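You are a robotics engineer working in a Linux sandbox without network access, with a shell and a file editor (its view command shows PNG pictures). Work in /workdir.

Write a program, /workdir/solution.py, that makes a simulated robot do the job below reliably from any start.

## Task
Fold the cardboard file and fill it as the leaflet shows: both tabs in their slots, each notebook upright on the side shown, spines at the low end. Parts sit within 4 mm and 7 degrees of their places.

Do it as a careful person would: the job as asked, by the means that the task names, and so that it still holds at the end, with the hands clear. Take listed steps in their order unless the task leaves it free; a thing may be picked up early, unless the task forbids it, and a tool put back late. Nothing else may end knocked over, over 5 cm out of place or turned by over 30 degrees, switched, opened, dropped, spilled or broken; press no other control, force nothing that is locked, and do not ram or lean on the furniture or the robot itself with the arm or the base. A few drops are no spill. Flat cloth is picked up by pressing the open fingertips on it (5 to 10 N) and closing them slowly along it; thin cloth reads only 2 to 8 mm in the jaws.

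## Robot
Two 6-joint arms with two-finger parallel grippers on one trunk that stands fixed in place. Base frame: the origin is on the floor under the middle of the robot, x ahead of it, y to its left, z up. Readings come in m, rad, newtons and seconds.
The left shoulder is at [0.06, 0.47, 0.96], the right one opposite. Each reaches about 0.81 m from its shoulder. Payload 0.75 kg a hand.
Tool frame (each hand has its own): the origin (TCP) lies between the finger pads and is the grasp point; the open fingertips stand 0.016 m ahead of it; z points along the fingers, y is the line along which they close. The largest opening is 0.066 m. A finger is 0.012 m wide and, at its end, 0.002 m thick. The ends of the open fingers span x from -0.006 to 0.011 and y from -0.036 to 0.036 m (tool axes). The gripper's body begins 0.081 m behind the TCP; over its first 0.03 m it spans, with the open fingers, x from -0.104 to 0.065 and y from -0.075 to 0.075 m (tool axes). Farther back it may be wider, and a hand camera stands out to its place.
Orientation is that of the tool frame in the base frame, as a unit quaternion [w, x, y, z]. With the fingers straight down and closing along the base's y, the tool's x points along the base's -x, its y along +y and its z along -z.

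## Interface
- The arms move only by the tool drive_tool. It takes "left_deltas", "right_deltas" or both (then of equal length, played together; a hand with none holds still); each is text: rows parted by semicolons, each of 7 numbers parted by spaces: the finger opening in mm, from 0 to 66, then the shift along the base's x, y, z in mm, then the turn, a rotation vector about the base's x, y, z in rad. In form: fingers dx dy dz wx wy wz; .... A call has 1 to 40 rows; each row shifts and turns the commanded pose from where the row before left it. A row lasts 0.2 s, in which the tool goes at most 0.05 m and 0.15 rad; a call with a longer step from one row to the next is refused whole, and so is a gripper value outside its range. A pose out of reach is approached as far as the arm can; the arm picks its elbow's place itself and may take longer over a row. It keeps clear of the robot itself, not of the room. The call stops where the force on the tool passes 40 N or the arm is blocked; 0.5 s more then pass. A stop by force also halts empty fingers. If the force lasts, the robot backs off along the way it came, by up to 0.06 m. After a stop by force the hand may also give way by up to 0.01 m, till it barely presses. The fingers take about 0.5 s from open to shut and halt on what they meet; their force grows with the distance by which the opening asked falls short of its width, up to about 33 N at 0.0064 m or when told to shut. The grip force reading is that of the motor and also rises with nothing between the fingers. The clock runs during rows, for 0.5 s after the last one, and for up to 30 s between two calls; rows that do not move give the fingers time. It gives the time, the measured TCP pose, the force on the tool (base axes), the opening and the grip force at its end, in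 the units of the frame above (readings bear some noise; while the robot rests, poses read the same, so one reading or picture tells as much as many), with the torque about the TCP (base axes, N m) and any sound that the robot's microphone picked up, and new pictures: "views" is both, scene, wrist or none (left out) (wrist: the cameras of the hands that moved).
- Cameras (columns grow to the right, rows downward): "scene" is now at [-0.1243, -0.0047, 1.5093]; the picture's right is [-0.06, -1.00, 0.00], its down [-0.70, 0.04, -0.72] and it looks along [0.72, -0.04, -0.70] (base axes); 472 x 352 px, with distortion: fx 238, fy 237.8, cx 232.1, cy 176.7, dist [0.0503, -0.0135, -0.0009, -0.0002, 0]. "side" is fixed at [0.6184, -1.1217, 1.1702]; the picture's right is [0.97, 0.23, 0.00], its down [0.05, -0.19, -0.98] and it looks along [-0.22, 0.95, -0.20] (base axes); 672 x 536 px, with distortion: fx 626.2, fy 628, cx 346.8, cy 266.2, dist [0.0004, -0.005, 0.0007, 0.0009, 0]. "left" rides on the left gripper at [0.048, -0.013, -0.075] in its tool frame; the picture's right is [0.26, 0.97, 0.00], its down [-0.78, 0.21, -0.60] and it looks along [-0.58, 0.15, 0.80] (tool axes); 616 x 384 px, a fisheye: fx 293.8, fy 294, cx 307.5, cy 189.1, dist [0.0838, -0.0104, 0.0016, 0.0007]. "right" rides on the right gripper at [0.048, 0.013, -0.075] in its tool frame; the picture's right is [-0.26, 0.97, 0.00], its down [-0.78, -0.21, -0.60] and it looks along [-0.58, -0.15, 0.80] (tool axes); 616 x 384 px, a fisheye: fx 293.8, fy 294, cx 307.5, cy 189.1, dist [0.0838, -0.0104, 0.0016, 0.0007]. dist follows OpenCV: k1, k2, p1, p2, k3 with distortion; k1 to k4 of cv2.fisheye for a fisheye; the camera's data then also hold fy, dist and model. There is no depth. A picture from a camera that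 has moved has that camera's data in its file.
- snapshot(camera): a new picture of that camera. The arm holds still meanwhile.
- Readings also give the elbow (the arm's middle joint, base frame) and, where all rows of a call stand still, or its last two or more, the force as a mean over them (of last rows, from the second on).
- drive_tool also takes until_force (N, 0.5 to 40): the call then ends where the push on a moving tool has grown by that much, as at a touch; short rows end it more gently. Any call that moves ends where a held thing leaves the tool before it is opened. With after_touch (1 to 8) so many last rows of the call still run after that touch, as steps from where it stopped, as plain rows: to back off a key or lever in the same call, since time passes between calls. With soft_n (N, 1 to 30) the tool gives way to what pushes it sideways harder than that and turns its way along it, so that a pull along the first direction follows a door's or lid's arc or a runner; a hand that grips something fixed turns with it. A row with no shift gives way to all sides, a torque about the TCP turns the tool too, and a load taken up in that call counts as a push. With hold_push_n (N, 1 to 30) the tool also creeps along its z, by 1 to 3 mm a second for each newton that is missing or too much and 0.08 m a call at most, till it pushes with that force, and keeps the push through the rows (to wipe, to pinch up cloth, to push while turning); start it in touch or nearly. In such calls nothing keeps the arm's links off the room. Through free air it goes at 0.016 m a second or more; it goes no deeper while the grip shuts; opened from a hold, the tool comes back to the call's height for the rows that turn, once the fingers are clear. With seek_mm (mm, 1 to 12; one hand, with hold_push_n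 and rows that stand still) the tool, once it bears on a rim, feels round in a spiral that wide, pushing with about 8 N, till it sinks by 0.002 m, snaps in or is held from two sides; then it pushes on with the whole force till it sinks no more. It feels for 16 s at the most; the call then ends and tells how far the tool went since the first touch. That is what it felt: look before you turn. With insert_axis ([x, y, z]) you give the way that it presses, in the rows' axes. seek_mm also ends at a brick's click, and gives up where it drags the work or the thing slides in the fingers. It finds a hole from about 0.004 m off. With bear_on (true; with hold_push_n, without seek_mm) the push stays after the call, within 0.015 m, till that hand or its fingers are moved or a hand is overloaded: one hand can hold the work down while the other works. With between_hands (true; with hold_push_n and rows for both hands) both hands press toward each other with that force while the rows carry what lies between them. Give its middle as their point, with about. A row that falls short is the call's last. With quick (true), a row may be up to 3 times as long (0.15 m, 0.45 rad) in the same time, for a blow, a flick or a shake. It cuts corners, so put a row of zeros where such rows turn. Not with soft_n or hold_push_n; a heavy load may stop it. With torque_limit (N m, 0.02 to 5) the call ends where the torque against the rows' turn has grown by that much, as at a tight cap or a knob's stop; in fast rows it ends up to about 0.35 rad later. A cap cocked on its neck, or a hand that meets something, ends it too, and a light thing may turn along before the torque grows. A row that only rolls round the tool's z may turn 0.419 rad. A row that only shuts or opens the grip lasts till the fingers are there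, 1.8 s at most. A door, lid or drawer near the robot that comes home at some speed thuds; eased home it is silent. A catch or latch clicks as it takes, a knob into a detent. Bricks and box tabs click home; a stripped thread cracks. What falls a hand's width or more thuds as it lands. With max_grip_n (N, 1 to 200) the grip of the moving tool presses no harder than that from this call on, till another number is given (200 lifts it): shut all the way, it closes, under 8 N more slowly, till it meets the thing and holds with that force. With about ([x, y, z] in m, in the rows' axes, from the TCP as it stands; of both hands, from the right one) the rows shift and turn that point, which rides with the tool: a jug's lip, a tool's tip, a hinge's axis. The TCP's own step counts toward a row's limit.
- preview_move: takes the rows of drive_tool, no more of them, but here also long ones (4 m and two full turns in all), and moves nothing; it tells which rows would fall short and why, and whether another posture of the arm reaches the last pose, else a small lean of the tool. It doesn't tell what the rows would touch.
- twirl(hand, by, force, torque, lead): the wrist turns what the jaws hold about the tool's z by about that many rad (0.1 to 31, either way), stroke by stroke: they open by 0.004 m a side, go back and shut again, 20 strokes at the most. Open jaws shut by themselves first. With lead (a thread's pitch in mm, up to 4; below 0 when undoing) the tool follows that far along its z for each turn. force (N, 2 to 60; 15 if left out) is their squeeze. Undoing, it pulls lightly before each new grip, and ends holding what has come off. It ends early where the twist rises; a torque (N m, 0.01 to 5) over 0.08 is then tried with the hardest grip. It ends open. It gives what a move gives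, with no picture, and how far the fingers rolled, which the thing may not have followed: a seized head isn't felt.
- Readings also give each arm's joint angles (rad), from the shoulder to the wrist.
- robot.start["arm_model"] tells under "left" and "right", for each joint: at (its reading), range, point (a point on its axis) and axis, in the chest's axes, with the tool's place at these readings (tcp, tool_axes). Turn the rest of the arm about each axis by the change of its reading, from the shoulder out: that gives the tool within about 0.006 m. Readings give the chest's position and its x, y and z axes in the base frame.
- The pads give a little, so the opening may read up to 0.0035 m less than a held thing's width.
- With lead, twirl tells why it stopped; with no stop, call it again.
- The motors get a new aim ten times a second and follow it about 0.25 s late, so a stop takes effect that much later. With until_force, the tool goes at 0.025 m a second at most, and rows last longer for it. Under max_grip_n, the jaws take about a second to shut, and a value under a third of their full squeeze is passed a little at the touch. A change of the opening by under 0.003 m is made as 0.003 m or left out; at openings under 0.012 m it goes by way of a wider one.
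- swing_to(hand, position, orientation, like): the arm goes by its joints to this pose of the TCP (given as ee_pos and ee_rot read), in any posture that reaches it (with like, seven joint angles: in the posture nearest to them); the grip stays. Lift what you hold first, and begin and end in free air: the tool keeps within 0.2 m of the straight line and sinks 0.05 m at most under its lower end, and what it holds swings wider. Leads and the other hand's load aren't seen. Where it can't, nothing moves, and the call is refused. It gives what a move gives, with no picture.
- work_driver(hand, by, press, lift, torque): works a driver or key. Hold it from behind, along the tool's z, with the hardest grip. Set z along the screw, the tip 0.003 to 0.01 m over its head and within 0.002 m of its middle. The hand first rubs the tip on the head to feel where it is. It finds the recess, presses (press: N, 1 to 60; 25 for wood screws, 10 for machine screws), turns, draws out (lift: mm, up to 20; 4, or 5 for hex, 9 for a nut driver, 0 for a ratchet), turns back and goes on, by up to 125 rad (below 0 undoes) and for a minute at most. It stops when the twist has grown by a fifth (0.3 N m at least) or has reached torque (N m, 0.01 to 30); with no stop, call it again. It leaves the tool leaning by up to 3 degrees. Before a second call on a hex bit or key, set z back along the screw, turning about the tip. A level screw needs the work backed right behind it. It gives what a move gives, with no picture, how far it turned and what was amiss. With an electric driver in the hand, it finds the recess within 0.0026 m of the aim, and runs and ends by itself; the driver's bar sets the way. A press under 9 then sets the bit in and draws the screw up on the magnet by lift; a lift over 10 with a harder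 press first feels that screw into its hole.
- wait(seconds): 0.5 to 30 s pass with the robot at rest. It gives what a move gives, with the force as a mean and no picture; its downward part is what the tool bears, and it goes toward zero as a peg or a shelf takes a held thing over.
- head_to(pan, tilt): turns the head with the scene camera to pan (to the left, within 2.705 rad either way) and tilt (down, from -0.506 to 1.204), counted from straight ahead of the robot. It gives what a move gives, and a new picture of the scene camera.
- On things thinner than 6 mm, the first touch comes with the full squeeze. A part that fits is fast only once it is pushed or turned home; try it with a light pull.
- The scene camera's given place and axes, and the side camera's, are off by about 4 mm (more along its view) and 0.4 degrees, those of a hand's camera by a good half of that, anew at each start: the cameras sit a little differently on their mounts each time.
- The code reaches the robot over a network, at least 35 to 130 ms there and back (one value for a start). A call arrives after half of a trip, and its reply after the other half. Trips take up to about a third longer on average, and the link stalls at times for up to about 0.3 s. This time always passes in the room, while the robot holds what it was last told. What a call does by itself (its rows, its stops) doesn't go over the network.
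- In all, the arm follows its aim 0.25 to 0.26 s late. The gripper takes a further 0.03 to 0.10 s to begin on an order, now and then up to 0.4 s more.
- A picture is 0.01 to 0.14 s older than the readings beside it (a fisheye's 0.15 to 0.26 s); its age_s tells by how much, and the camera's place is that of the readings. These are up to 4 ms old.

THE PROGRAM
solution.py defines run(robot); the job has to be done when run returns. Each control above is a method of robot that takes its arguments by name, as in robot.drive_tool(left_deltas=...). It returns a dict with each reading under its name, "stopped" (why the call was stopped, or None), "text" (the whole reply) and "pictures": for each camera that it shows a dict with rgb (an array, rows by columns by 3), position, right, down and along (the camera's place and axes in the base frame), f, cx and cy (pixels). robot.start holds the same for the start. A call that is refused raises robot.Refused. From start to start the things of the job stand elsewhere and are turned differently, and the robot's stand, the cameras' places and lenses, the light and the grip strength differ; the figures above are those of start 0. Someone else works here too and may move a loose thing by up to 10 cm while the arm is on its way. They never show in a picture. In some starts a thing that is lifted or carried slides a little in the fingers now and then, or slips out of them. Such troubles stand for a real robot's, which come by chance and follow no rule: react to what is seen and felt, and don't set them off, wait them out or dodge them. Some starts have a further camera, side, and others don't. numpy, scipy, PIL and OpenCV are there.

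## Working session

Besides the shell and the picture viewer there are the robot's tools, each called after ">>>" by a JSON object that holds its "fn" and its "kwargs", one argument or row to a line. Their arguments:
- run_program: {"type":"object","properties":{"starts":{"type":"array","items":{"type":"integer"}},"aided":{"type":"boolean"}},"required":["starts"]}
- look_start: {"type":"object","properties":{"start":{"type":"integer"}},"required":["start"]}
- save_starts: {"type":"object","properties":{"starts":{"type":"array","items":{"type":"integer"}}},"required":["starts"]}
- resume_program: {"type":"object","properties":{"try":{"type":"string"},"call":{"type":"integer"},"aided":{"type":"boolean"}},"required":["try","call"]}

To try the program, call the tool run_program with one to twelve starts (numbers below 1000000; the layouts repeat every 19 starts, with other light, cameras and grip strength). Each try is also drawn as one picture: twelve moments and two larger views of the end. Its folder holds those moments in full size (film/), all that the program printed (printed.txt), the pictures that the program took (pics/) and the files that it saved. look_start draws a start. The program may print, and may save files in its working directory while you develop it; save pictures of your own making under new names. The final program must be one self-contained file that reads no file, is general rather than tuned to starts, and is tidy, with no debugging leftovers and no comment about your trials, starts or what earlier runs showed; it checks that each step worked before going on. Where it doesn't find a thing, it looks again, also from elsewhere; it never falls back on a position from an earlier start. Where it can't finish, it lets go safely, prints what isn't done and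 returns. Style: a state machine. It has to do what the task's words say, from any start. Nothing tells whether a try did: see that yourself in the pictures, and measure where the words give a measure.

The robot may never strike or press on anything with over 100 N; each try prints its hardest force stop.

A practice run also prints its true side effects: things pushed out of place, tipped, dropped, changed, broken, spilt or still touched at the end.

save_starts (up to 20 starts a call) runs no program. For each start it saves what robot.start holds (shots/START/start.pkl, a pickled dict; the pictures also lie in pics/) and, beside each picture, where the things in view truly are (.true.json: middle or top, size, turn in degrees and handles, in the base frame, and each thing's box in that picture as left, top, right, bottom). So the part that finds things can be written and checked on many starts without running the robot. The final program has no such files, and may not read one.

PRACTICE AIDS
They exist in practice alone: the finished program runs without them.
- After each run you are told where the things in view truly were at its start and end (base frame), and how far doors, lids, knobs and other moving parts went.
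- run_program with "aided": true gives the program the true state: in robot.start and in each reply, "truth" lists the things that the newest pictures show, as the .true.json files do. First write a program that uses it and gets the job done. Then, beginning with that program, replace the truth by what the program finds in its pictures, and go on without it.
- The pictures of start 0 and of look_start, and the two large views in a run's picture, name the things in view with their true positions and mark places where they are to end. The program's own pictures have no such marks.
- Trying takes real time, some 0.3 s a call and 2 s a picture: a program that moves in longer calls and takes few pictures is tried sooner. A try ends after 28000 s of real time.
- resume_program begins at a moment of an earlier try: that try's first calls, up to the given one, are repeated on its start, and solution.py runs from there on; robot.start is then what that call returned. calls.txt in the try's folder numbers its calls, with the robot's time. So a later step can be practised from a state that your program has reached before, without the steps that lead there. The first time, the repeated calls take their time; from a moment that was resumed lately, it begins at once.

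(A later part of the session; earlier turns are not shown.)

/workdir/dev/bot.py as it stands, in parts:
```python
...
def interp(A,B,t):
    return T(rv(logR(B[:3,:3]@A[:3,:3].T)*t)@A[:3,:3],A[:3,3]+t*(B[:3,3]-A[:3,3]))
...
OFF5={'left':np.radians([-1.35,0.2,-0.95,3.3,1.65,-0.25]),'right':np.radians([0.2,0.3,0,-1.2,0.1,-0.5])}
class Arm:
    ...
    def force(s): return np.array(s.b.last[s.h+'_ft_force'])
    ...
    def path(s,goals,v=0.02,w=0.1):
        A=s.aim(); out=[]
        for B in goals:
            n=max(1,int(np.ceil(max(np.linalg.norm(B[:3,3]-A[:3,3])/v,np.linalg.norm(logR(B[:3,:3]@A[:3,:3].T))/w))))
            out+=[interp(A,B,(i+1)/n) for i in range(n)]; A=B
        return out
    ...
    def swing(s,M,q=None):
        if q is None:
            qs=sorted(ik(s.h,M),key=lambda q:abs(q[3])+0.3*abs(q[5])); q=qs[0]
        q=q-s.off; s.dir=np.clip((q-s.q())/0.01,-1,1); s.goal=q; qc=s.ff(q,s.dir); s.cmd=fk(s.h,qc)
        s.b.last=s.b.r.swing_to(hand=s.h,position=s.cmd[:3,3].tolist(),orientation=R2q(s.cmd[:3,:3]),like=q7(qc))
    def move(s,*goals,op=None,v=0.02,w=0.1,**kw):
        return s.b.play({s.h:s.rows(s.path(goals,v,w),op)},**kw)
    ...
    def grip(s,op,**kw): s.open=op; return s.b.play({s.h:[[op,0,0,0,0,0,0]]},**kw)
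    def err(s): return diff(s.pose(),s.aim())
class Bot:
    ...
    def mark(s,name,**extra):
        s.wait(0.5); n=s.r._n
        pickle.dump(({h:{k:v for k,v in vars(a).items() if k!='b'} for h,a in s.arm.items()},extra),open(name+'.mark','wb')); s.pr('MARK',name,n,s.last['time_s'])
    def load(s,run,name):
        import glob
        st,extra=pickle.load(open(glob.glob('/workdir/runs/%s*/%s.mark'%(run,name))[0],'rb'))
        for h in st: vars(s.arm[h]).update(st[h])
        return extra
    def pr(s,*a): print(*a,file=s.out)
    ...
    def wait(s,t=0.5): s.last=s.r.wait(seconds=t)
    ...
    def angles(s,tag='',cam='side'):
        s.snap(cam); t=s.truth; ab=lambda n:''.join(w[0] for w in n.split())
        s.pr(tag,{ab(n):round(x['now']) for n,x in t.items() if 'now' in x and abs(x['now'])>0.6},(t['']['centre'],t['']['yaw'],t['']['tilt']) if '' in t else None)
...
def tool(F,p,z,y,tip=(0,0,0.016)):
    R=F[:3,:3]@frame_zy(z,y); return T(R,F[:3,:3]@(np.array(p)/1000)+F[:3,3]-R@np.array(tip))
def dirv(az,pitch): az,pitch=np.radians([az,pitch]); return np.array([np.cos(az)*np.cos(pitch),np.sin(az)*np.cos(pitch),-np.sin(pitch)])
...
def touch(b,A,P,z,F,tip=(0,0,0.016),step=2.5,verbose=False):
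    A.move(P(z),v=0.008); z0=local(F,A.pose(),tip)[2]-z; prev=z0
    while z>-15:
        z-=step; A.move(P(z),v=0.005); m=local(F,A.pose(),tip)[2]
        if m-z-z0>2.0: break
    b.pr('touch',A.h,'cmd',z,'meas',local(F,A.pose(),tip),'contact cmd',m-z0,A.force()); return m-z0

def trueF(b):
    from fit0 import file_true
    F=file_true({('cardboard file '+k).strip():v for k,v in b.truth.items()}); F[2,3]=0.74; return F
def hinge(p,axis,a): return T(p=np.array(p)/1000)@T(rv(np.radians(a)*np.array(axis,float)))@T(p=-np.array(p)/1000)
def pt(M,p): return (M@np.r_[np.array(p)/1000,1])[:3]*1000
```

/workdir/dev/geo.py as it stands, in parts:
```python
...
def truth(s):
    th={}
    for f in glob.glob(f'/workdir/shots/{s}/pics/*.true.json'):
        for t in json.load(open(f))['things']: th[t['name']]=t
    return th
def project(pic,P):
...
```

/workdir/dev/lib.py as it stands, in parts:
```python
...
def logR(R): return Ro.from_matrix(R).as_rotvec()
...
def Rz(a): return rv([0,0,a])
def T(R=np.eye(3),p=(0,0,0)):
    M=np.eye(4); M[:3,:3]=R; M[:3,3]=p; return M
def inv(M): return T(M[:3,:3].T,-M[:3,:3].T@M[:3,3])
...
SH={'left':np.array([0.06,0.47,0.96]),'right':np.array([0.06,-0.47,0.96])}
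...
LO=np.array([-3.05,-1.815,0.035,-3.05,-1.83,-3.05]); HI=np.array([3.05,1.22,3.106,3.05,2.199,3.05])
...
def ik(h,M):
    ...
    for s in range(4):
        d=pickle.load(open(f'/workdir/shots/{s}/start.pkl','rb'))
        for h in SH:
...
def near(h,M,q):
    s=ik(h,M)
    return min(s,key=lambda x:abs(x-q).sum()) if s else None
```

```bash
cd /workdir; cat solution.py; cat dev/show.py; cat dev/geo.py; cat dev/fit0.py; cat dev/o
```

```text
import sys; sys.path.insert(0,'/workdir/dev')
from bot import *
def run(robot):
    b=Bot(robot,OFF5); L,R=b.L,b.R
    F=b.load('009','held')['F']; b.angles(); F=trueF(b); L.open=0
    up=np.array([0,0,1.])
    P=lambda x,y,z,az=0,p=48:tool(F,(x,y,z),dirv(az,p),up)
    L.swing(P(-160,-60,40)); L.move(P(-170,-60,15),P(-160,0,12))
    def arc(a,r=42):
        p=pt(hinge((-97.4,0,1.5),(0,1,0),a),(-97.4-r,0,-2)); return P(*p,0,48+max(0,a-50)*0.4)
    for a,t,n in ((130,0,1),(130,30,1),(130,0,6),(145,0,1),(160,0,1),(160,30,1),(175,0,1)):
        for k in range(n):
            L.move(*[arc(x) for x in np.linspace(40,a,8)],v=0.01)
            if k==n-1: b.angles('push %d %d %d'%(a,t,n)); b.pr(L.err(),L.force(),L.q())
            if t: b.wait(t)
            L.move(*[arc(x) for x in np.linspace(a,40,8)],v=0.01)
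        b.angles('   back')
    b.wait(30); b.angles('30s')
import sys,glob,cv2,numpy as np,os
# show.py run cam[,cam] cols scale [x0 y0 x1 y1] [sel a:b]
run=sorted(glob.glob('/workdir/runs/*'))[-1] if sys.argv[1]=='.' else sorted(glob.glob('/workdir/runs/'+sys.argv[1]+'*'))[0]
fs=sorted(f for c in sys.argv[2].split(',') for f in glob.glob(run+'/pics/*_'+c+'.png')); cols=int(sys.argv[3]); sc=float(sys.argv[4]); rest=sys.argv[5:]
fs=[f for f in fs if not os.path.basename(f).startswith('000_')]
if rest and (':' in rest[-1] or ',' in rest[-1]):
    s=rest.pop()
    fs=eval('fs[%s]'%s) if ':' in s else [fs[int(i)] for i in s.split(',') if i]
ims=[]
for f in fs:
    im=cv2.imread(f)
    if 'left' in f or 'right' in f: im=im[::-1,::-1]
    elif rest: x0,y0,x1,y1=map(int,rest); im=im[y0:y1,x0:x1]
    im=cv2.resize(im,None,fx=sc,fy=sc,interpolation=cv2.INTER_CUBIC if sc>1 else cv2.INTER_AREA)
    cv2.putText(im,os.path.basename(f)[:-4],(3,14),0,0.5,(0,255,255),1); ims.append(im)
H=max(i.shape[0] for i in ims); W=max(i.shape[1] for i in ims)
ims=[cv2.copyMakeBorder(i,0,H-i.shape[0],0,W-i.shape[1],0) for i in ims]
while len(ims)%cols: ims.append(ims[0]*0)
cv2.imwrite('/workdir/dev/a.png',np.vstack([np.hstack(ims[i:i+cols]) for i in range(0,len(ims),cols)]))
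import pickle,json,glob
import numpy as np, cv2
from collections import defaultdict
from PIL import Image
def truth(s):
    th={}
    for f in glob.glob(f'/workdir/shots/{s}/pics/*.true.json'):
        for t in json.load(open(f))['things']: th[t['name']]=t
    return th
def project(pic,P):
    P=np.asarray(P,float); sh=P.shape[:-1]; P=P.reshape(-1,3)
    R=np.array([pic['right'],pic['down'],pic['along']]); Q=(P-np.array(pic['position']))@R.T
    d=pic['dist']
    if pic['model']=='fisheye':
        r=np.hypot(Q[:,0],Q[:,1]); th=np.arctan2(r,Q[:,2]); t2=th*th
        td=th*(1+t2*(d[0]+t2*(d[1]+t2*(d[2]+t2*d[3])))); s=td/np.maximum(r,1e-9)
        x,y=Q[:,0]*s,Q[:,1]*s
    else:
        a,b=Q[:,0]/Q[:,2],Q[:,1]/Q[:,2]; r2=a*a+b*b; k=1+r2*(d[0]+r2*(d[1]+r2*d[4]))
        x=a*k+2*d[2]*a*b+d[3]*(r2+2*a*a); y=b*k+d[2]*(r2+2*b*b)+2*d[3]*a*b
    return np.stack([pic['f']*x+pic['cx'],pic['fy']*y+pic['cy']],-1).reshape(*sh,2)
if __name__=='__main__':
    acc=defaultdict(list)
    for s in range(19):
        th=truth(s); f=th['cardboard file']
        y=np.radians(f['yaw']); 
        if 'cardboard file tall inner wall' in th and 'cardboard file low inner wall' in th:
            a=np.array(th['cardboard file tall inner wall']['handles'][0])-np.array(th['cardboard file low inner wall']['handles'][0]); y=np.arctan2(a[1],a[0])
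        R=np.array([[np.cos(y),np.sin(y),0],[-np.sin(y),np.cos(y),0],[0,0,1]])
        for n,t in th.items():
            if n.startswith('cardboard file '):
                for k in ['centre','pivot']: acc[n,k].append(R@(np.array(t[k])-f['centre']))
                acc[n,'axis'].append(R@np.array(t['axis'])/1000)
                if 'handles' in t: acc[n,'h'].append(R@(np.array(t['handles'][0])-f['centre']))
    for k in sorted(acc): print(k,np.round(np.mean(acc[k],0)*1000,1),np.round(np.std(acc[k],0)*1000,1))
import sys; sys.path.insert(0,'/workdir/dev')
from bot import *
from geo import project
import cv2
from scipy.ndimage import map_coordinates, gaussian_filter
from scipy.optimize import least_squares
HALF=np.array([(-218.8,13),(-218.8,26),(-162,26),(-155.4,28.5),(-155.4,33),(-121,33),(-120.5,72),(-94,85),(60,151),(94,151),(120.5,138),(121,33),(218.1,33),(218.1,28.5),(225,26),(343.6,26),(343.6,13)])
def samples(half,step=4):
    P=[];N=[];I=[]
    for s in (1,-1):
        for i,(a,b) in enumerate(zip(half[:-1],half[1:])):
            L=np.linalg.norm(b-a)
            if L<9: continue
            n=np.array([-(b-a)[1],(b-a)[0]])/L
            for t in np.arange(3,L-2.9,step): P.append((a+(b-a)*t/L)*[1,s]); N.append(n*[1,s]); I.append(i)
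    P=np.array(P)/1000; N=np.array(N)
    return np.c_[P,np.full(len(P),0.0015)],np.c_[N,np.zeros(len(N))],np.array(I)
def camT(p): return T(np.array([p['right'],p['down'],p['along']]).T,p['position'])
def proj(p,C,P):
    q=dict(p); q['position']=C[:3,3]; q['right'],q['down'],q['along']=C[:3,:3].T; return project(q,P)
def se(x): return T(rv(x[3:]),x[:3])
def feat(rgb):
    L=np.log(rgb.astype(np.float32)+8); return L.mean(2)+1.5*(L[...,0]-L[...,2]), rgb.max(2).astype(np.float32)
def fit(p,C,half=HALF):
    F,V=feat(p['rgb']); F=gaussian_filter(F,0.7); P,N,I=samples(half)
    dark=cv2.dilate((gaussian_filter(V,1)<85).astype(np.uint8),np.ones((7,7)))
    F2=gaussian_filter(F,1.5)
    def get(A,uv,o=1): return map_coordinates(A,[uv[...,1],uv[...,0]],order=o,cval=np.nan if o else 1)
    best=[]
    for a in np.radians(np.arange(-6,7,1.5)):
      for dx in np.arange(-.04,.041,.005):
        dy=np.arange(-.04,.041,.005); sh=np.c_[dy*0+dx,dy,dy*0][:,None]
        Pa=P[::3]@Rz(a).T+sh; Na=N[::3]@Rz(a).T
        ui,uo=proj(p,C,Pa-.005*Na),proj(p,C,Pa+.005*Na)
        d=np.clip(np.nan_to_num(get(F2,ui)-get(F2,uo)),-.3,.3)*(get(dark,ui,0)==0)*(get(dark,uo,0)==0)
        k=d.sum(1).argmax(); best.append((d.sum(1)[k],a,dx,dy[k]))
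    _,a,dx,dy=max(best); C=inv(T(Rz(a),[dx,dy,0]))@C
    for rng in (12,8,5,3,3):
        uv=proj(p,C,P); n=proj(p,C,P+N*1e-4)-uv; t=proj(p,C,P+np.cross([0,0,1],N)*1e-4)-uv
        nn=np.c_[-t[:,1],t[:,0]]; nn*=np.sign((nn*n).sum(1))[:,None]/np.linalg.norm(nn,axis=1)[:,None]
        s=np.arange(-rng,rng+.01,.25); U=uv[:,None]+s[None,:,None]*nn[:,None]
        g=get(F,U-nn[:,None]*.75)-get(F,U+nn[:,None]*.75); g[get(dark,U,0)>0]=np.nan
        ok=~np.isnan(g).any(1); g=np.nan_to_num(g); k=g.argmax(1); ok&=(g.max(1)>0.06)&(k>0)&(k<len(s)-1)
        m=U[np.arange(len(P)),k]
        r=least_squares(lambda x:((proj(p,C@se(x),P[ok])-m[ok])*nn[ok]).sum(1),np.zeros(6),loss='cauchy',f_scale=max(.5,rng/6),x_scale=[.001]*3+[.003]*3)
        C=C@se(r.x)
    return C,ok,r.fun,m,nn
def file_true(th):
    loc={'':(0,0),' first side':(11.5,-81.6),' second side':(11.5,81.6),' tall inner wall':(284.3,0),' low inner wall':(-190.5,0),' tall outer wall':(157.8,0),' low outer wall':(-126.6,0),' tall wall top':(221.8,0),' low wall top':(-159,0),
     ' first side tall ear':(107.3,-89.9),' second side tall ear':(107.3,89.9),' first side low ear':(-107.3,-58.5),' second side low ear':(-107.3,58.5)}
    A=np.array([complex(*v)/1000 for k,v in loc.items() if 'cardboard file'+k in th]); B=np.array([complex(*th['cardboard file'+k]['centre'][:2]) for k in loc if 'cardboard file'+k in th])
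    r=np.sum((B-B.mean())*np.conj(A-A.mean())); r/=abs(r); t=B.mean()-r*A.mean()
    return T(Rz(np.angle(r)),[t.real,t.imag,0.7413])
if __name__=='__main__':
    log,shots,st=pickle.load(open(sys.argv[1]+'/log.pkl','rb'))
    F=file_true({t['name']:t for t in st['truth']}); out=[]; res=[]; print(shots[1][1].keys(), shots[1][1]['text'])
    for cam,r in shots:
        if cam not in SH: continue
        p=r['pictures'][cam]; M=camT(p)@inv(camT(st['pictures'][cam]))@pose(st,cam); r[cam+'_ee_pos']=M[:3,3]; r[cam+'_ee_rot']=R2q(M[:3,:3]); r[cam+'_joint angles']=q7([q for q in ik(cam,M) if q[4]>0][0]); C0=inv(F)@camT(p); C,ok,e,m,nn=fit(p,C0)
        Mt=F@C@inv(camT(p))@pose(r,cam); D=diff(Mt,pose(r,cam)); R=pose(r,cam)[:3,:3]
        print(cam,ok.sum(),np.median(abs(e)).round(2),D,R.T@D[:3],R.T@D[3:],q6(r[cam+'_joint angles']))
        out.append((cam,r,C,ok,m,nn))
    pickle.dump((F,out),open(sys.argv[1]+'/fits.pkl','wb'))
#!/bin/bash
d=$(ls -d /workdir/runs/* | tail -1); echo $d; cat $d/out.txt; tail -5 $d/printed.txt
```

View /workdir/start0/pics/000_scene.png

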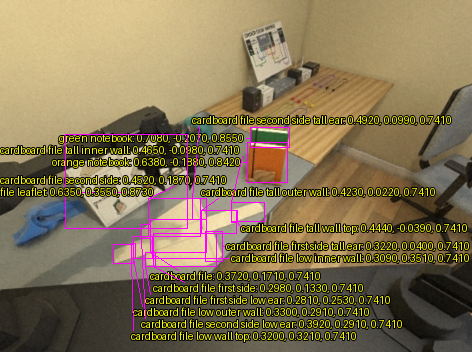

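View /workdir/start0/pics/000_side.png

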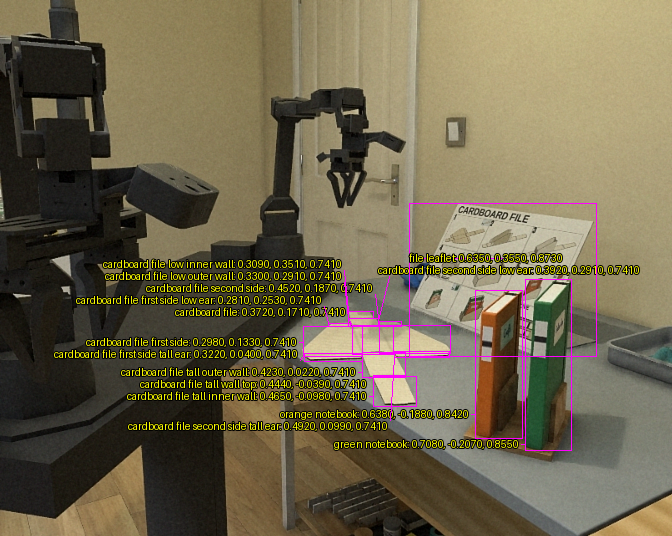

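View /workdir/start0/pics/000_left.png

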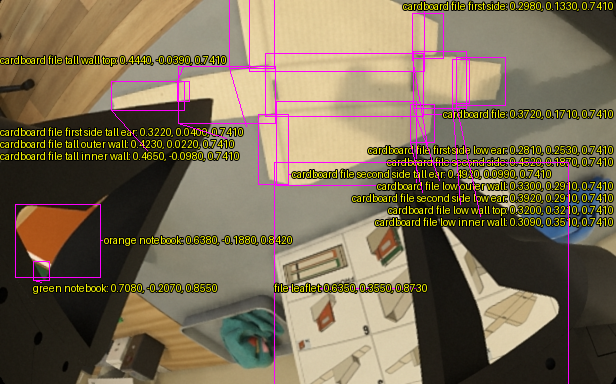

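```bash
cd /workdir; cat runs/009*/out.txt | head; cat runs/009*/calls.txt | cut -c1-120 | head -14; cat runs/012*/out.txt | head -8
cat > dev/top.py <<'E'
import sys; sys.path.insert(0,'/workdir/dev')
from geo import *
from lib import *
ims=[]
for s in range(19):
    d=pickle.load(open(f'/workdir/shots/{s}/start.pkl','rb')); p=d['pictures']['scene']
    k=0.0042; xs=np.arange(1.0,0,-k); ys=np.arange(0.8,-0.55,-k); X,Y=np.meshgrid(xs,ys,indexing='ij')
    uv=project(p,np.stack([X,Y,X*0+0.74],-1)).astype(np.float32); im=cv2.remap(p['rgb'][...,::-1].copy(),uv[...,0],uv[...,1],cv2.INTER_LINEAR)
    px=lambda x,y:(int((0.8-y)/k),int((1.0-x)/k))
    for h in SH: cv2.circle(im,px(*SH[h][:2]),int(0.6/k),(0,255,0) if h=='left' else (0,0,255),1)
    cv2.putText(im,str(s),(3,14),0,0.55,(0,255,255),2); ims.append(im)
    th=truth(s); f=lambda n:(np.round(th[n]['centre'][:2],2).tolist(),round(th[n]['yaw'])) if n in th else None
    print(s,f('cardboard file'),f('file leaflet'),f('orange notebook'),f('green notebook'),'side' in d['pictures'])
ims.append(ims[0]*0)
cv2.imwrite('/workdir/dev/a.png',np.vstack([np.hstack(ims[i:i+5]) for i in range(0,20,5)]))
E
python3 dev/top.py
```

```text
held {} ([0.419, 0.108, 0.741], -96.0, 0)
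MARK held 11 15.7
touch left cmd -0.5 meas [-200.76   -0.91    2.34] contact cmd 2.8634234952303785 [-2.7  2.9 11.8]
grip 0.052 13.2
pinched {} ([0.418, 0.107, 0.741], -95.0, 0)
2 [-201.51   -1.93    4.36] [-0.2  0.6 -1.2] 0.052
 {'low': 1} ([0.418, 0.107, 0.741], -95.0, 0)
4 [-201.1    -1.27    7.13] [-3.9  2.6 -4.6] 0.052
 {'low': 2} ([0.418, 0.107, 0.741], -95.0, 0)
6 [-200.95   -0.27   11.37] [-0.9  0.4 -4.5] 0.052
1 1.0 s swing_to
2 3.5 s swing_to
3 4.7 s drive_tool
4 6.8 s drive_tool
5 10.7 s drive_tool
6 11.9 s drive_tool
7 13.1 s drive_tool
8 14.4 s drive_tool
9 14.5 s snapshot
10 15.7 s wait
11 17.6 s drive_tool
12 18.4 s drive_tool
13 19.2 s drive_tool
14 19.9 s drive_tool
 {'lwt': 6, 'liw': 10, 'low': 42} ([0.417, 0.074, 0.741], -95.0, 0)
  TEXT ['left hand out of reach, approached as far as the arm can: row 11 (row 11: joint 6 at its end (1 is at the shoulder); short by 0.004 m and 0.035 rad)']
push 130 0 1 {'lwt': 6, 'low': 87, 'liw': 10} ([0.415, 0.074, 0.741], -95.0, 0)
[ -4.14  34.92   3.94 -16.29   3.51  -1.32] [-1.8  1.7 -3.7] [0.52 0.56 1.79 0.6  0.74 3.05]
   back {'liw': 10, 'lwt': 6, 'low': 44} ([0.415, 0.074, 0.741], -95.0, 0)
push 130 30 1 {'lwt': 4, 'liw': 10, 'low': 93} ([0.415, 0.074, 0.741], -95.0, 0)
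[ -2.7   28.89  23.45 -17.73   2.35  -1.76] [-6.9  3.5  7.7] [0.52 0.52 1.79 0.61 0.75 3.05]
   back {'liw': 10, 'lwt': 4, 'low': 52} ([0.416, 0.074, 0.741], -95.0, 0)
0 ([0.37, 0.17], -71) ([0.64, 0.36], -46) ([0.64, -0.19], 75) ([0.71, -0.21], 75) True
1 ([0.35, 0.13], -70) ([0.63, 0.28], -44) ([0.68, -0.12], 15) ([0.7, -0.19], 15) True
2 ([0.44, 0.31], -102) None ([0.47, -0.11], 20) ([0.49, -0.17], 20) True
3 ([0.37, 0.34], -88) ([0.64, 0.28], -72) ([0.36, -0.11], 34) ([0.4, -0.17], 34) True
4 ([0.42, 0.3], -108) None ([0.38, -0.11], -25) ([0.35, -0.18], -25) True
5 ([0.42, 0.11], -96) None ([0.38, -0.3], -5) ([0.37, -0.37], -5) True
6 ([0.44, 0.36], -109) None ([0.39, -0.09], -34) ([0.35, -0.15], -34) True
7 ([0.38, 0.31], -78) ([0.65, 0.25], -85) ([0.41, -0.1], -30) ([0.38, -0.16], -30) True
8 ([0.31, 0.16], -50) ([0.6, 0.36], -54) ([0.62, -0.1], 55) ([0.68, -0.15], 55) True
9 ([0.35, 0.27], -73) ([0.64, 0.4], -46) ([0.61, -0.06], 23) ([0.64, -0.13], 23) True
10 ([0.52, 0.28], -122) None ([0.42, -0.14], 24) ([0.45, -0.21], 24) True
11 ([0.37, 0.31], -109) ([0.66, 0.27], -81) ([0.43, -0.08], -30) ([0.39, -0.15], -30) True
12 ([0.37, 0.28], -107) None ([0.34, -0.14], 1) ([0.34, -0.21], 1) True
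13 ([0.4, 0.19], -73) None ([0.69, -0.12], 24) ([0.72, -0.19], 24) True
14 ([0.36, 0.25], -67) ([0.64, 0.37], -36) ([0.62, -0.12], 39) ([0.67, -0.18], 39) True
15 ([0.36, 0.37], -85) ([0.65, 0.28], -97) ([0.4, -0.1], 6) ([0.4, -0.17], 6) True
16 ([0.36, 0.27], -39) ([0.6, 0.39], -40) ([0.58, -0.05], 62) ([0.64, -0.08], 62) True
17 ([0.48, 0.32], -85) None ([0.46, -0.08], -27) ([0.43, -0.14], -27) True
18 ([0.41, 0.31], -118) ([0.68, 0.22], -83) ([0.37, -0.15], 11) ([0.38, -0.22], 11) True
```

View /workdir/dev/a.png

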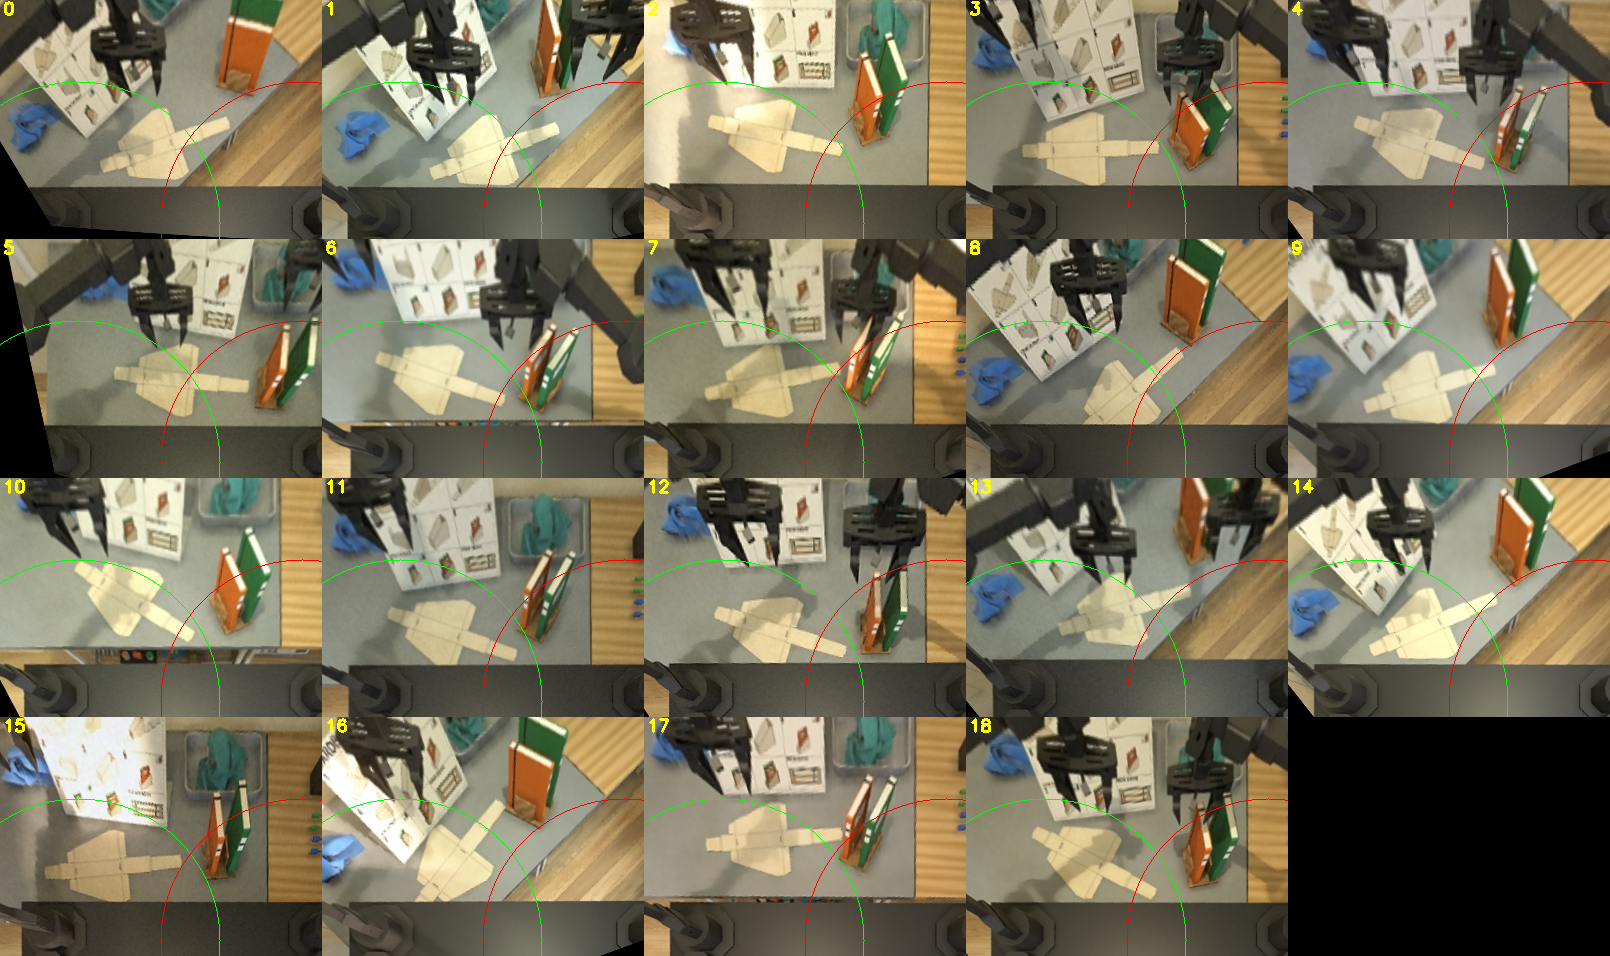

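```bash
cd /workdir; cat >> dev/bot.py <<'E'
def track(h,path,q0):
    qs=[q0]
    for M in path:
        q=near(h,M,qs[-1])
        if q is None or abs(q-qs[-1]).max()>0.6: return None
        qs.append(q)
    return np.array(qs)
def dense(goals,v=0.02,w=0.1):
    out=[goals[0]]; A=goals[0]
    for B in goals[1:]:
        n=max(1,int(np.ceil(max(np.linalg.norm(B[:3,3]-A[:3,3])/v,np.linalg.norm(logR(B[:3,:3]@A[:3,:3].T))/w))))
        out+=[interp(A,B,(i+1)/n) for i in range(n)]; A=B
    return out
FLIP=T(Rz(np.pi))
def options(h,goals,flips=(0,1)):
    out=[]
    for f in flips:
        path=dense([M@FLIP if f else M for M in goals])
        for q0 in ik(h,path[0]):
            qs=track(h,path,q0)
            if qs is not None: out.append((round(float(min((qs-LO).min(),(HI-qs).min(),abs(qs[:,4]).min(),qs[:,2].min()-0.3)),2),f,q0))
    return sorted(out,key=lambda o:-o[0])
E
cat > solution.py <<'E'
import sys; sys.path.insert(0,'/workdir/dev')
from bot import *
def run(robot):
    b=Bot(robot,OFF5); L,R=b.L,b.R
    F=b.load('009','held')['F']; b.angles(); F=trueF(b); L.open=0
    def arc(a,r=42):
        p=pt(hinge((-97.4,0,1.5),(0,1,0),a),(-97.4-r,0,-2)); return P(*p,0,48+max(0,a-50)*0.45)
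    P=lambda x,y,z,az=0,p=48:tool(F,(x,y,z),dirv(az,p),(0,0,1) if p<80 else (1,0,0))
    o=options('left',[P(-160,-60,40),P(-170,-60,15),P(-160,0,12)]+[arc(x) for x in range(40,170,10)]); b.pr(o)
    if o[0][1]: P0=P; P=lambda *a:P0(*a)@FLIP
    L.swing(P(-160,-60,40),o[0][2]); L.move(P(-170,-60,15),P(-160,0,12))
    for a,t,n in ((90,0,1),(90,0,5),(90,10,1),(90,30,1),(90,60,1),(90,180,1),(120,0,1),(120,30,1),(135,0,1),(150,0,1),(165,0,1)):
        for k in range(n):
            L.move(*[arc(x) for x in np.linspace(40,a,8)],v=0.01)
            if k==n-1: b.angles('push %d %d %d'%(a,t,n)); b.pr(L.err(),L.force())
            for i in range(0,t,30): b.wait(min(t,30))
            L.move(*[arc(x) for x in np.linspace(a,40,8)],v=0.01)
        b.angles('   back')
E
```

```text
(no output)
```

>>> {"fn": "resume_program", "kwargs": {
  "try": "010_start5",
  "call": 104,
  "aided": true
}}

```text
start 5: the program ran to its end; ended at 526 s after 66 calls; force stops 0; side effects: none; picture: runs/013_start5/film.png
truly, at the start (base frame, m): cardboard file middle [0.419, 0.108, 0.741], turned -96.0 degrees; orange notebook middle [0.377, -0.295, 0.842], turned -5.0 degrees; green notebook middle [0.371, -0.367, 0.855], turned -5.0 degrees; cardboard file first side middle [0.337, 0.104, 0.741], turned to -0.0 degrees (shut 90.0, open 0.0); cardboard file first side tall ear middle [0.319, 0.01, 0.741], turned to 0.0 degrees (shut 90.0, open 0.0); cardboard file tall outer wall middle [0.403, -0.049, 0.741], turned to 0.0 degrees (shut 90.0, open 0.0); notebook rack middle [0.374, -0.331, 0.775], turned -95.0 degrees; cardboard file second side middle [0.499, 0.088, 0.741], turned to -0.0 degrees (shut 90.0, open 0.0); cardboard file first side low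 ear middle [0.372, 0.22, 0.741], turned to 0.0 degrees (shut 90.0, open 0.0); cardboard file second side tall ear middle [0.498, -0.008, 0.741], turned to 0.0 degrees (shut 90.0, open 0.0); cardboard file tall wall top middle [0.397, -0.113, 0.741], turned to -0.0 degrees (shut 90.0, open 0.0); cardboard file low outer wall middle [0.432, 0.234, 0.741], turned to 0.0 degrees (shut 90.0, open 0.0); cardboard file tall inner wall middle [0.391, -0.175, 0.741], turned to -0.0 degrees (shut 90.0, open 0.0); cardboard file second side low ear middle [0.488, 0.209, 0.741], turned to 0.0 degrees (shut 90.0, open 0.0); cardboard file low wall top middle [0.435, 0.266, 0.741], turned to -0.0 degrees (shut 90.0, open 0.0); cardboard file low inner wall middle [0.438, 0.297, 0.741], turned to -0.0 degrees (shut 90.0, open 0.0)
truly, at the end (base frame, m): cardboard file middle [0.419, 0.069, 0.741], turned -95.0 degrees; orange notebook middle [0.377, -0.302, 0.842], turned -6.0 degrees; green notebook middle [0.369, -0.374, 0.855], turned -6.0 degrees; cardboard file low wall top middle [0.43, 0.193, 0.796], turned to 5.7 degrees (shut 90.0, open 0.0); cardboard file low inner wall middle [0.43, 0.2, 0.827], turned to 10.1 degrees (shut 90.0, open 0.0); cardboard file low outer wall middle [0.428, 0.179, 0.768], turned to 63.0 degrees (shut 90.0, open 0.0); cardboard file first side middle [0.337, 0.064, 0.742], turned to 0.0 degrees (shut 90.0, open 0.0); cardboard file second side middle [0.5, 0.051, 0.742], turned to 0.0 degrees (shut 90.0, open 0.0); cardboard file first side low ear middle [0.37, 0.18, 0.742], turned to 0.0 degrees (shut 90.0, open 0.0); cardboard file second side low ear middle [0.486, 0.171, 0.742], turned to 0.0 degrees (shut 90.0, open 0.0); cardboard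 file first side tall ear middle [0.321, -0.031, 0.742], turned to 0.1 degrees (shut 90.0, open 0.0); cardboard file second side tall ear middle [0.5, -0.046, 0.742], turned to 0.2 degrees (shut 90.0, open 0.0); cardboard file tall outer wall middle [0.406, -0.089, 0.741], turned to -0.0 degrees (shut 90.0, open 0.0); cardboard file tall wall top middle [0.401, -0.152, 0.742], turned to 0.0 degrees (shut 90.0, open 0.0); cardboard file tall inner wall middle [0.396, -0.215, 0.742], turned to -0.0 degrees (shut 90.0, open 0.0); file leaflet middle [0.715, 0.017, 0.873], turned -100.0 degrees
truly, parts that move: cardboard file first side turns from 90 (shut) to 0 (open) degrees: -0 at the start, -0 to -0 on the way, 0 at the end; cardboard file first side tall ear turns from 90 (shut) to 0 (open) degrees: 0 at the start, 0 to 0.1 on the way, 0.1 at the end; cardboard file tall outer wall turns from 90 (shut) to 0 (open) degrees: 0 at the start, 0 to 0.2 on the way, -0 at the end; cardboard file second side turns from 90 (shut) to 0 (open) degrees: -0 at the start, -0 to -0 on the way, 0 at the end; cardboard file first side low ear turns from 90 (shut) to 0 (open) degrees: 0 at the start, 0 to 0 on the way, 0 at the end; cardboard file second side tall ear turns from 90 (shut) to 0 (open) degrees: 0 at the start, 0 to 0.2 on the way, 0.2 at the end; cardboard file tall wall top turns from 90 (shut) to 0 (open) degrees: -0 at the start, -0 to -0 on the way, 0 at the end; cardboard file low outer wall turns from 90 (shut) to 0 (open) degrees: 0 at the start, 0 to 111.3 on the way, 63 at the end
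```

```bash
cd /workdir; dev/o
```

```text
/workdir/runs/013_start5
 {'lwt': 6, 'liw': 10, 'low': 42} ([0.417, 0.074, 0.741], -95.0, 0)
[(0.42, 1, array([ 0.28,  0.47,  2.16,  1.19,  0.79, -0.81]))]
push 90 0 1 {'lwt': 6, 'low': 89, 'liw': 10} ([0.417, 0.074, 0.742], -95.0, 0)
[ 0.79  0.84 -1.67  0.1  -0.07 -0.13] [-3.7  2.9 -1.7]
   back {'lwt': 6, 'low': 52, 'liw': 10} ([0.417, 0.074, 0.741], -95.0, 0)
push 90 0 5 {'lwt': 6, 'low': 88, 'liw': 10} ([0.415, 0.074, 0.742], -95.0, 0)
[ 0.46  2.06 -1.96  0.09  0.25  0.29] [-3.3  3.2 -1.7]
   back {'lwt': 6, 'low': 51, 'liw': 10} ([0.415, 0.074, 0.741], -95.0, 0)
push 90 10 1 {'lwt': 6, 'low': 87, 'liw': 10} ([0.414, 0.074, 0.741], -95.0, 0)
[ 0.01  2.68 -2.22  0.06  0.16  0.1 ] [-2.8  2.8 -2. ]
   back {'lwt': 6, 'low': 51, 'liw': 10} ([0.413, 0.074, 0.741], -95.0, 0)
push 90 30 1 {'lwt': 6, 'low': 87, 'liw': 10} ([0.414, 0.074, 0.742], -95.0, 0)
[-0.66  2.71 -2.43  0.17  0.04  0.04] [-4.9  3.3 -1.9]
   back {'lwt': 6, 'low': 51, 'liw': 10} ([0.414, 0.074, 0.742], -95.0, 0)
push 90 60 1 {'lwt': 6, 'low': 87, 'liw': 10} ([0.414, 0.074, 0.741], -95.0, 0)
[-0.05  2.76 -1.99  0.13  0.1   0.17] [-2.9  2.5 -1.7]
   back {'lwt': 6, 'low': 51, 'liw': 10} ([0.413, 0.074, 0.742], -95.0, 0)
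push 90 180 1 {'lwt': 6, 'low': 86, 'liw': 10} ([0.414, 0.074, 0.742], -95.0, 0)
[ 0.54  2.78 -0.94 -0.12  0.21  0.28] [-3.7  2.6 -1. ]
   back {'lwt': 6, 'low': 50, 'liw': 10} ([0.413, 0.073, 0.741], -95.0, 0)
push 120 0 1 {'lwt': 6, 'low': 110, 'liw': 10} ([0.414, 0.073, 0.741], -95.0, 0)
[ 4.34  6.95  2.43 -0.03 -0.36  0.55] [-5.4 10.7  3.4]
   back {'lwt': 6, 'low': 56, 'liw': 10} ([0.414, 0.073, 0.741], -95.0, 0)
push 120 30 1 {'lwt': 6, 'low': 111, 'liw': 10} ([0.415, 0.073, 0.741], -95.0, 0)
[ 3.79  6.63  1.89 -0.03 -0.25  0.55] [-5.9  9.6  3.9]
   back {'lwt': 6, 'low': 63, 'liw': 10} ([0.415, 0.073, 0.741], -95.0, 0)
push 135 0 1 {'lwt': 6, 'low': 102, 'liw': 10} ([0.421, 0.071, 0.741], -96.0, 0)
[18.19 21.59 10.71 -0.89 -1.27  0.99] [-4.1 28.5 12.9]
   back {'lwt': 6, 'low': 63, 'liw': 10} ([0.416, 0.071, 0.741], -95.0, 0)
  TEXT ['left hand out of reach, approached as far as the arm can: row 14 (row 14: the arm would meet the other arm; short by 0.006 m and 0.052 rad)']
push 150 0 1 {'lwt': 6, 'low': 100, 'liw': 10} ([0.423, 0.07, 0.741], -96.0, 0)
[20.55 30.82 19.75 -7.13 -0.72  0.93] [-0.8 20.6 12.6]
   back {'lwt': 6, 'liw': 10, 'low': 63} ([0.417, 0.07, 0.741], -95.0, 0)
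  TEXT ['left hand out of reach, approached as far as the arm can: row 14 (row 14: the arm would meet the other arm; short by 0.004 m and 0.035 rad)']
push 165 0 1 {'lwt': 6, 'low': 99, 'liw': 10} ([0.424, 0.068, 0.741], -96.0, 0)
[ 20.45  38.    29.57 -14.11  -0.39   1.09] [-3.6 28.3 13.7]
   back {'lwt': 6, 'liw': 10, 'low': 63} ([0.419, 0.069, 0.741], -95.0, 0)
```

```bash
cd /workdir; cat > solution.py <<'E'
import sys; sys.path.insert(0,'/workdir/dev')
from bot import *
def run(robot):
    b=Bot(robot,OFF5); L,R=b.L,b.R
    b.angles(); F=trueF(b)
    P=lambda x,y,z:tool(F,(x,y,z),dirv(180,85),(0,1,0))
    o=options('left',[P(-185,0,60),P(-185,0,0)]); b.pr(o)
    if o[0][1]: P0=P; P=lambda *a:P0(*a)@FLIP
    L.swing(P(-185,0,60),o[0][2]); L.move(P(-185,0,10),op=66)
    z=touch(b,L,lambda z:P(-185,0,z),8,F); L.move(P(-185,0,z-1.5)); L.grip(0,max_grip_n=25); b.pr(b.last['left_opening'],b.last['left_grasp_force'])
    b.angles('pinched'); b.mark('pinched',F=F,z=z,G=P(-185,0,z)); G=P(-185,0,z)
    for dz in (10,25,50,80,0):
        L.move(T(p=(0,0,dz/1000))@G,v=0.008); b.angles('lift %d'%dz); b.pr(b.last['left_opening'],L.force())
    for s in (1,-1):
        for a in (15,30,40):
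            L.move(*[F@hinge((0,-31.5*s,0),(s,0,0),x)@inv(F)@G for x in (a-10,a)],w=0.05); b.angles('roll %d'%(a*s)); b.pr(b.last['left_opening'],L.err())
        L.move(*[F@hinge((0,-31.5*s,0),(s,0,0),x)@inv(F)@G for x in (20,0)],w=0.07); b.angles('back')
    L.grip(66); L.move(P(-185,0,60)); b.angles('free')
E
```

```text
(no output)
```

>>> {"fn": "run_program", "kwargs": {
  "starts": [5],
  "aided": true
}}

```text
start 5: the program ran to its end; ended at 36 s after 40 calls; force stops 0; side effects: none; picture: runs/014_start5/film.png
truly, at the start (base frame, m): cardboard file middle [0.419, 0.108, 0.741], turned -96.0 degrees; orange notebook middle [0.377, -0.295, 0.842], turned -5.0 degrees; green notebook middle [0.371, -0.367, 0.855], turned -5.0 degrees; cardboard file first side middle [0.337, 0.104, 0.741], turned to -0.0 degrees (shut 90.0, open 0.0); cardboard file first side tall ear middle [0.319, 0.01, 0.741], turned to 0.0 degrees (shut 90.0, open 0.0); cardboard file tall outer wall middle [0.403, -0.049, 0.741], turned to 0.0 degrees (shut 90.0, open 0.0); notebook rack middle [0.374, -0.331, 0.775], turned -95.0 degrees; cardboard file second side middle [0.499, 0.088, 0.741], turned to -0.0 degrees (shut 90.0, open 0.0); cardboard file first side low ear middle [0.372, 0.22, 0.741], turned to 0.0 degrees (shut 90.0, open 0.0); cardboard file second side tall ear middle [0.498, -0.008, 0.741], turned to 0.0 degrees (shut 90.0, open 0.0); cardboard file tall wall top middle [0.397, -0.113, 0.741], turned to -0.0 degrees (shut 90.0, open 0.0); cardboard file low outer wall middle [0.432, 0.234, 0.741], turned to 0.0 degrees (shut 90.0, open 0.0); cardboard file tall inner wall middle [0.391, -0.175, 0.741], turned to -0.0 degrees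 (shut 90.0, open 0.0); cardboard file second side low ear middle [0.488, 0.209, 0.741], turned to 0.0 degrees (shut 90.0, open 0.0); cardboard file low wall top middle [0.435, 0.266, 0.741], turned to -0.0 degrees (shut 90.0, open 0.0); cardboard file low inner wall middle [0.438, 0.297, 0.741], turned to -0.0 degrees (shut 90.0, open 0.0)
truly, at the end (base frame, m): cardboard file middle [0.417, 0.106, 0.741], turned -96.0 degrees; orange notebook middle [0.377, -0.295, 0.842], turned -5.0 degrees; green notebook middle [0.371, -0.367, 0.855], turned -5.0 degrees; cardboard file low inner wall middle [0.437, 0.295, 0.742], turned to -0.4 degrees (shut 90.0, open 0.0); cardboard file low wall top middle [0.434, 0.264, 0.742], turned to -0.3 degrees (shut 90.0, open 0.0); cardboard file low outer wall middle [0.43, 0.232, 0.742], turned to 0.4 degrees (shut 90.0, open 0.0); cardboard file first side low ear middle [0.37, 0.219, 0.742], turned to -0.0 degrees (shut 90.0, open 0.0); cardboard file second side low ear middle [0.486, 0.206, 0.742], turned to 0.0 degrees (shut 90.0, open 0.0); cardboard file first side middle [0.334, 0.103, 0.742], turned to 1.0 degrees (shut 90.0, open 0.0); cardboard file second side middle [0.496, 0.086, 0.742], turned to 1.0 degrees (shut 90.0, open 0.0); notebook rack middle [0.374, -0.331, 0.775], turned -95.0 degrees; cardboard file tall inner wall middle [0.386, -0.177, 0.743], turned to 0.6 degrees (shut 90.0, open 0.0); cardboard file first side tall ear middle [0.316, 0.009, 0.743], turned to 0.0 degrees (shut 90.0, open 0.0); cardboard file second side tall ear middle [0.494, -0.011, 0.743], turned to 0.0 degrees (shut 90.0, open 0.0); cardboard file tall wall top middle [0.393, -0.114, 0.742], turned to 0.6 degrees (shut 90.0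, open 0.0); cardboard file tall outer wall middle [0.399, -0.051, 0.741], turned to -0.0 degrees (shut 90.0, open 0.0)
truly, parts that move: cardboard file first side turns from 90 (shut) to 0 (open) degrees: -0 at the start, -0 to 4.4 on the way, 1 at the end; cardboard file first side tall ear turns from 90 (shut) to 0 (open) degrees: 0 at the start, 0 to 0 on the way, 0 at the end; cardboard file tall outer wall turns from 90 (shut) to 0 (open) degrees: 0 at the start, -1.3 to 3.5 on the way, -0 at the end; cardboard file second side turns from 90 (shut) to 0 (open) degrees: -0 at the start, -0 to 3.8 on the way, 1 at the end; cardboard file first side low ear turns from 90 (shut) to 0 (open) degrees: 0 at the start, 0 to 0 on the way, -0 at the end; cardboard file second side tall ear turns from 90 (shut) to 0 (open) degrees: 0 at the start, 0 to 0 on the way, 0 at the end; cardboard file tall wall top turns from 90 (shut) to 0 (open) degrees: -0 at the start, -0 to 2 on the way, 0.6 at the end; cardboard file low outer wall turns from 90 (shut) to 0 (open) degrees: 0 at the start, -9.4 to 0.4 on the way, 0.4 at the end
```

```bash
cd /workdir; dev/o; python3 dev/show.py . side 4 1 200 200 600 450 1:13
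```

```text
/workdir/runs/014_start5
 {} ([0.419, 0.108, 0.741], -96.0, 0)
[(0.62, 0, array([ 0.48,  0.47,  1.77, -0.1 ,  0.94, -1.13])), (0.62, 1, array([ 0.48,  0.47,  1.77, -0.1 ,  0.94,  2.01])), (0.01, 0, array([ 0.48,  0.47,  1.77,  3.04, -0.94,  2.01])), (0.01, 1, array([ 0.48,  0.47,  1.77,  3.04, -0.94, -1.13]))]
touch left cmd 0.5 meas [-187.06    0.29    2.24] contact cmd 2.52225382549285 [ 0.5 -0.1 10.7]
0.0534 22.9
pinched {} ([0.419, 0.108, 0.742], -96.0, 0)
MARK pinched 12 9.9
lift 10 {'liw': -1, 'ss': 1, 'tow': 1} ([0.416, 0.108, 0.745], -96.0, 2)
0.0534 [ 5.3 -2.5 -4.5]
lift 25 {'liw': -2, 'lwt': -2, 'ss': 1, 'twt': 1, 'tow': 3} ([0.418, 0.107, 0.752], -96.0, 4)
0.0534 [-0.8  1.1 -4.9]
lift 50 {'liw': -4, 'lwt': -4, 'ss': 1, 'tiw': 2, 'twt': 2, 'tow': 4} ([0.418, 0.108, 0.767], -96.0, 8)
0.0534 [-0.4  0.8 -4.9]
lift 80 {'liw': -6, 'lwt': -5, 'low': -1, 'ss': 1, 'tiw': 2, 'twt': 2, 'tow': 4} ([0.419, 0.109, 0.789], -96.0, 12)
0.0534 [-1.7  0.4 -5.2]
lift 0 {'ss': 1, 'tiw': 1, 'twt': 1} ([0.419, 0.108, 0.742], -95.0, 0)
0.0534 [ 1.9 -0.7  3.1]
roll 15 {'liw': 4, 'lwt': 3, 'low': -5, 'fs': 2, 'ss': 1, 'tiw': 1, 'twt': 1, 'tow': -1} ([0.411, 0.108, 0.77], -97.0, 16)
0.0534 [ 0.42  0.66 -0.37 -0.2  -0.13  0.24]
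roll 30 {'liw': 7, 'lwt': 5, 'low': -9, 'fs': 4, 'ss': 1, 'tiw': 1, 'twt': 1, 'tow': -1} ([0.39, 0.114, 0.798], -101.0, 31)
0.0534 [ 0.51  0.27  1.85 -0.07 -0.08  0.71]
roll 40 {'liw': 9, 'lwt': 6, 'low': -9, 'fs': 4, 'ss': 1, 'tiw': 1, 'twt': 1, 'tow': -1} ([0.372, 0.124, 0.816], -105.0, 41)
0.0534 [ 2.37 -0.56  3.21 -0.76 -0.3   0.87]
back {'liw': -2, 'lwt': -2, 'fs': 1, 'ss': 1, 'tiw': 1} ([0.42, 0.106, 0.745], -95.0, 1)
roll -15 {'liw': 4, 'lwt': 3, 'low': -4, 'fs': 1, 'ss': 2, 'tiw': 1, 'tow': -1} ([0.428, 0.105, 0.773], -94.0, 17)
0.0534 [-0.22 -1.21  2.29 -0.15 -0.33 -0.11]
roll -30 {'liw': 7, 'lwt': 5, 'low': -9, 'fs': 1, 'ss': 4, 'tiw': 1, 'tow': -1} ([0.451, 0.109, 0.804], -89.0, 34)
0.0534 [ 0.43 -1.23  3.05 -0.26  0.02 -0.45]
roll -40 {'liw': 7, 'lwt': 5, 'low': -9, 'fs': 1, 'ss': 4, 'tiw': 1, 'tow': -1} ([0.474, 0.113, 0.822], -83.0, 45)
0.0537 [ 0.44 -1.39  4.46 -0.61 -0.22 -0.44]
back {'liw': -1, 'lwt': -1, 'fs': 1, 'ss': 1, 'tiw': 1} ([0.417, 0.106, 0.743], -96.0, 1)
free {'fs': 1, 'ss': 1} ([0.417, 0.106, 0.741], -96.0, 0)
```

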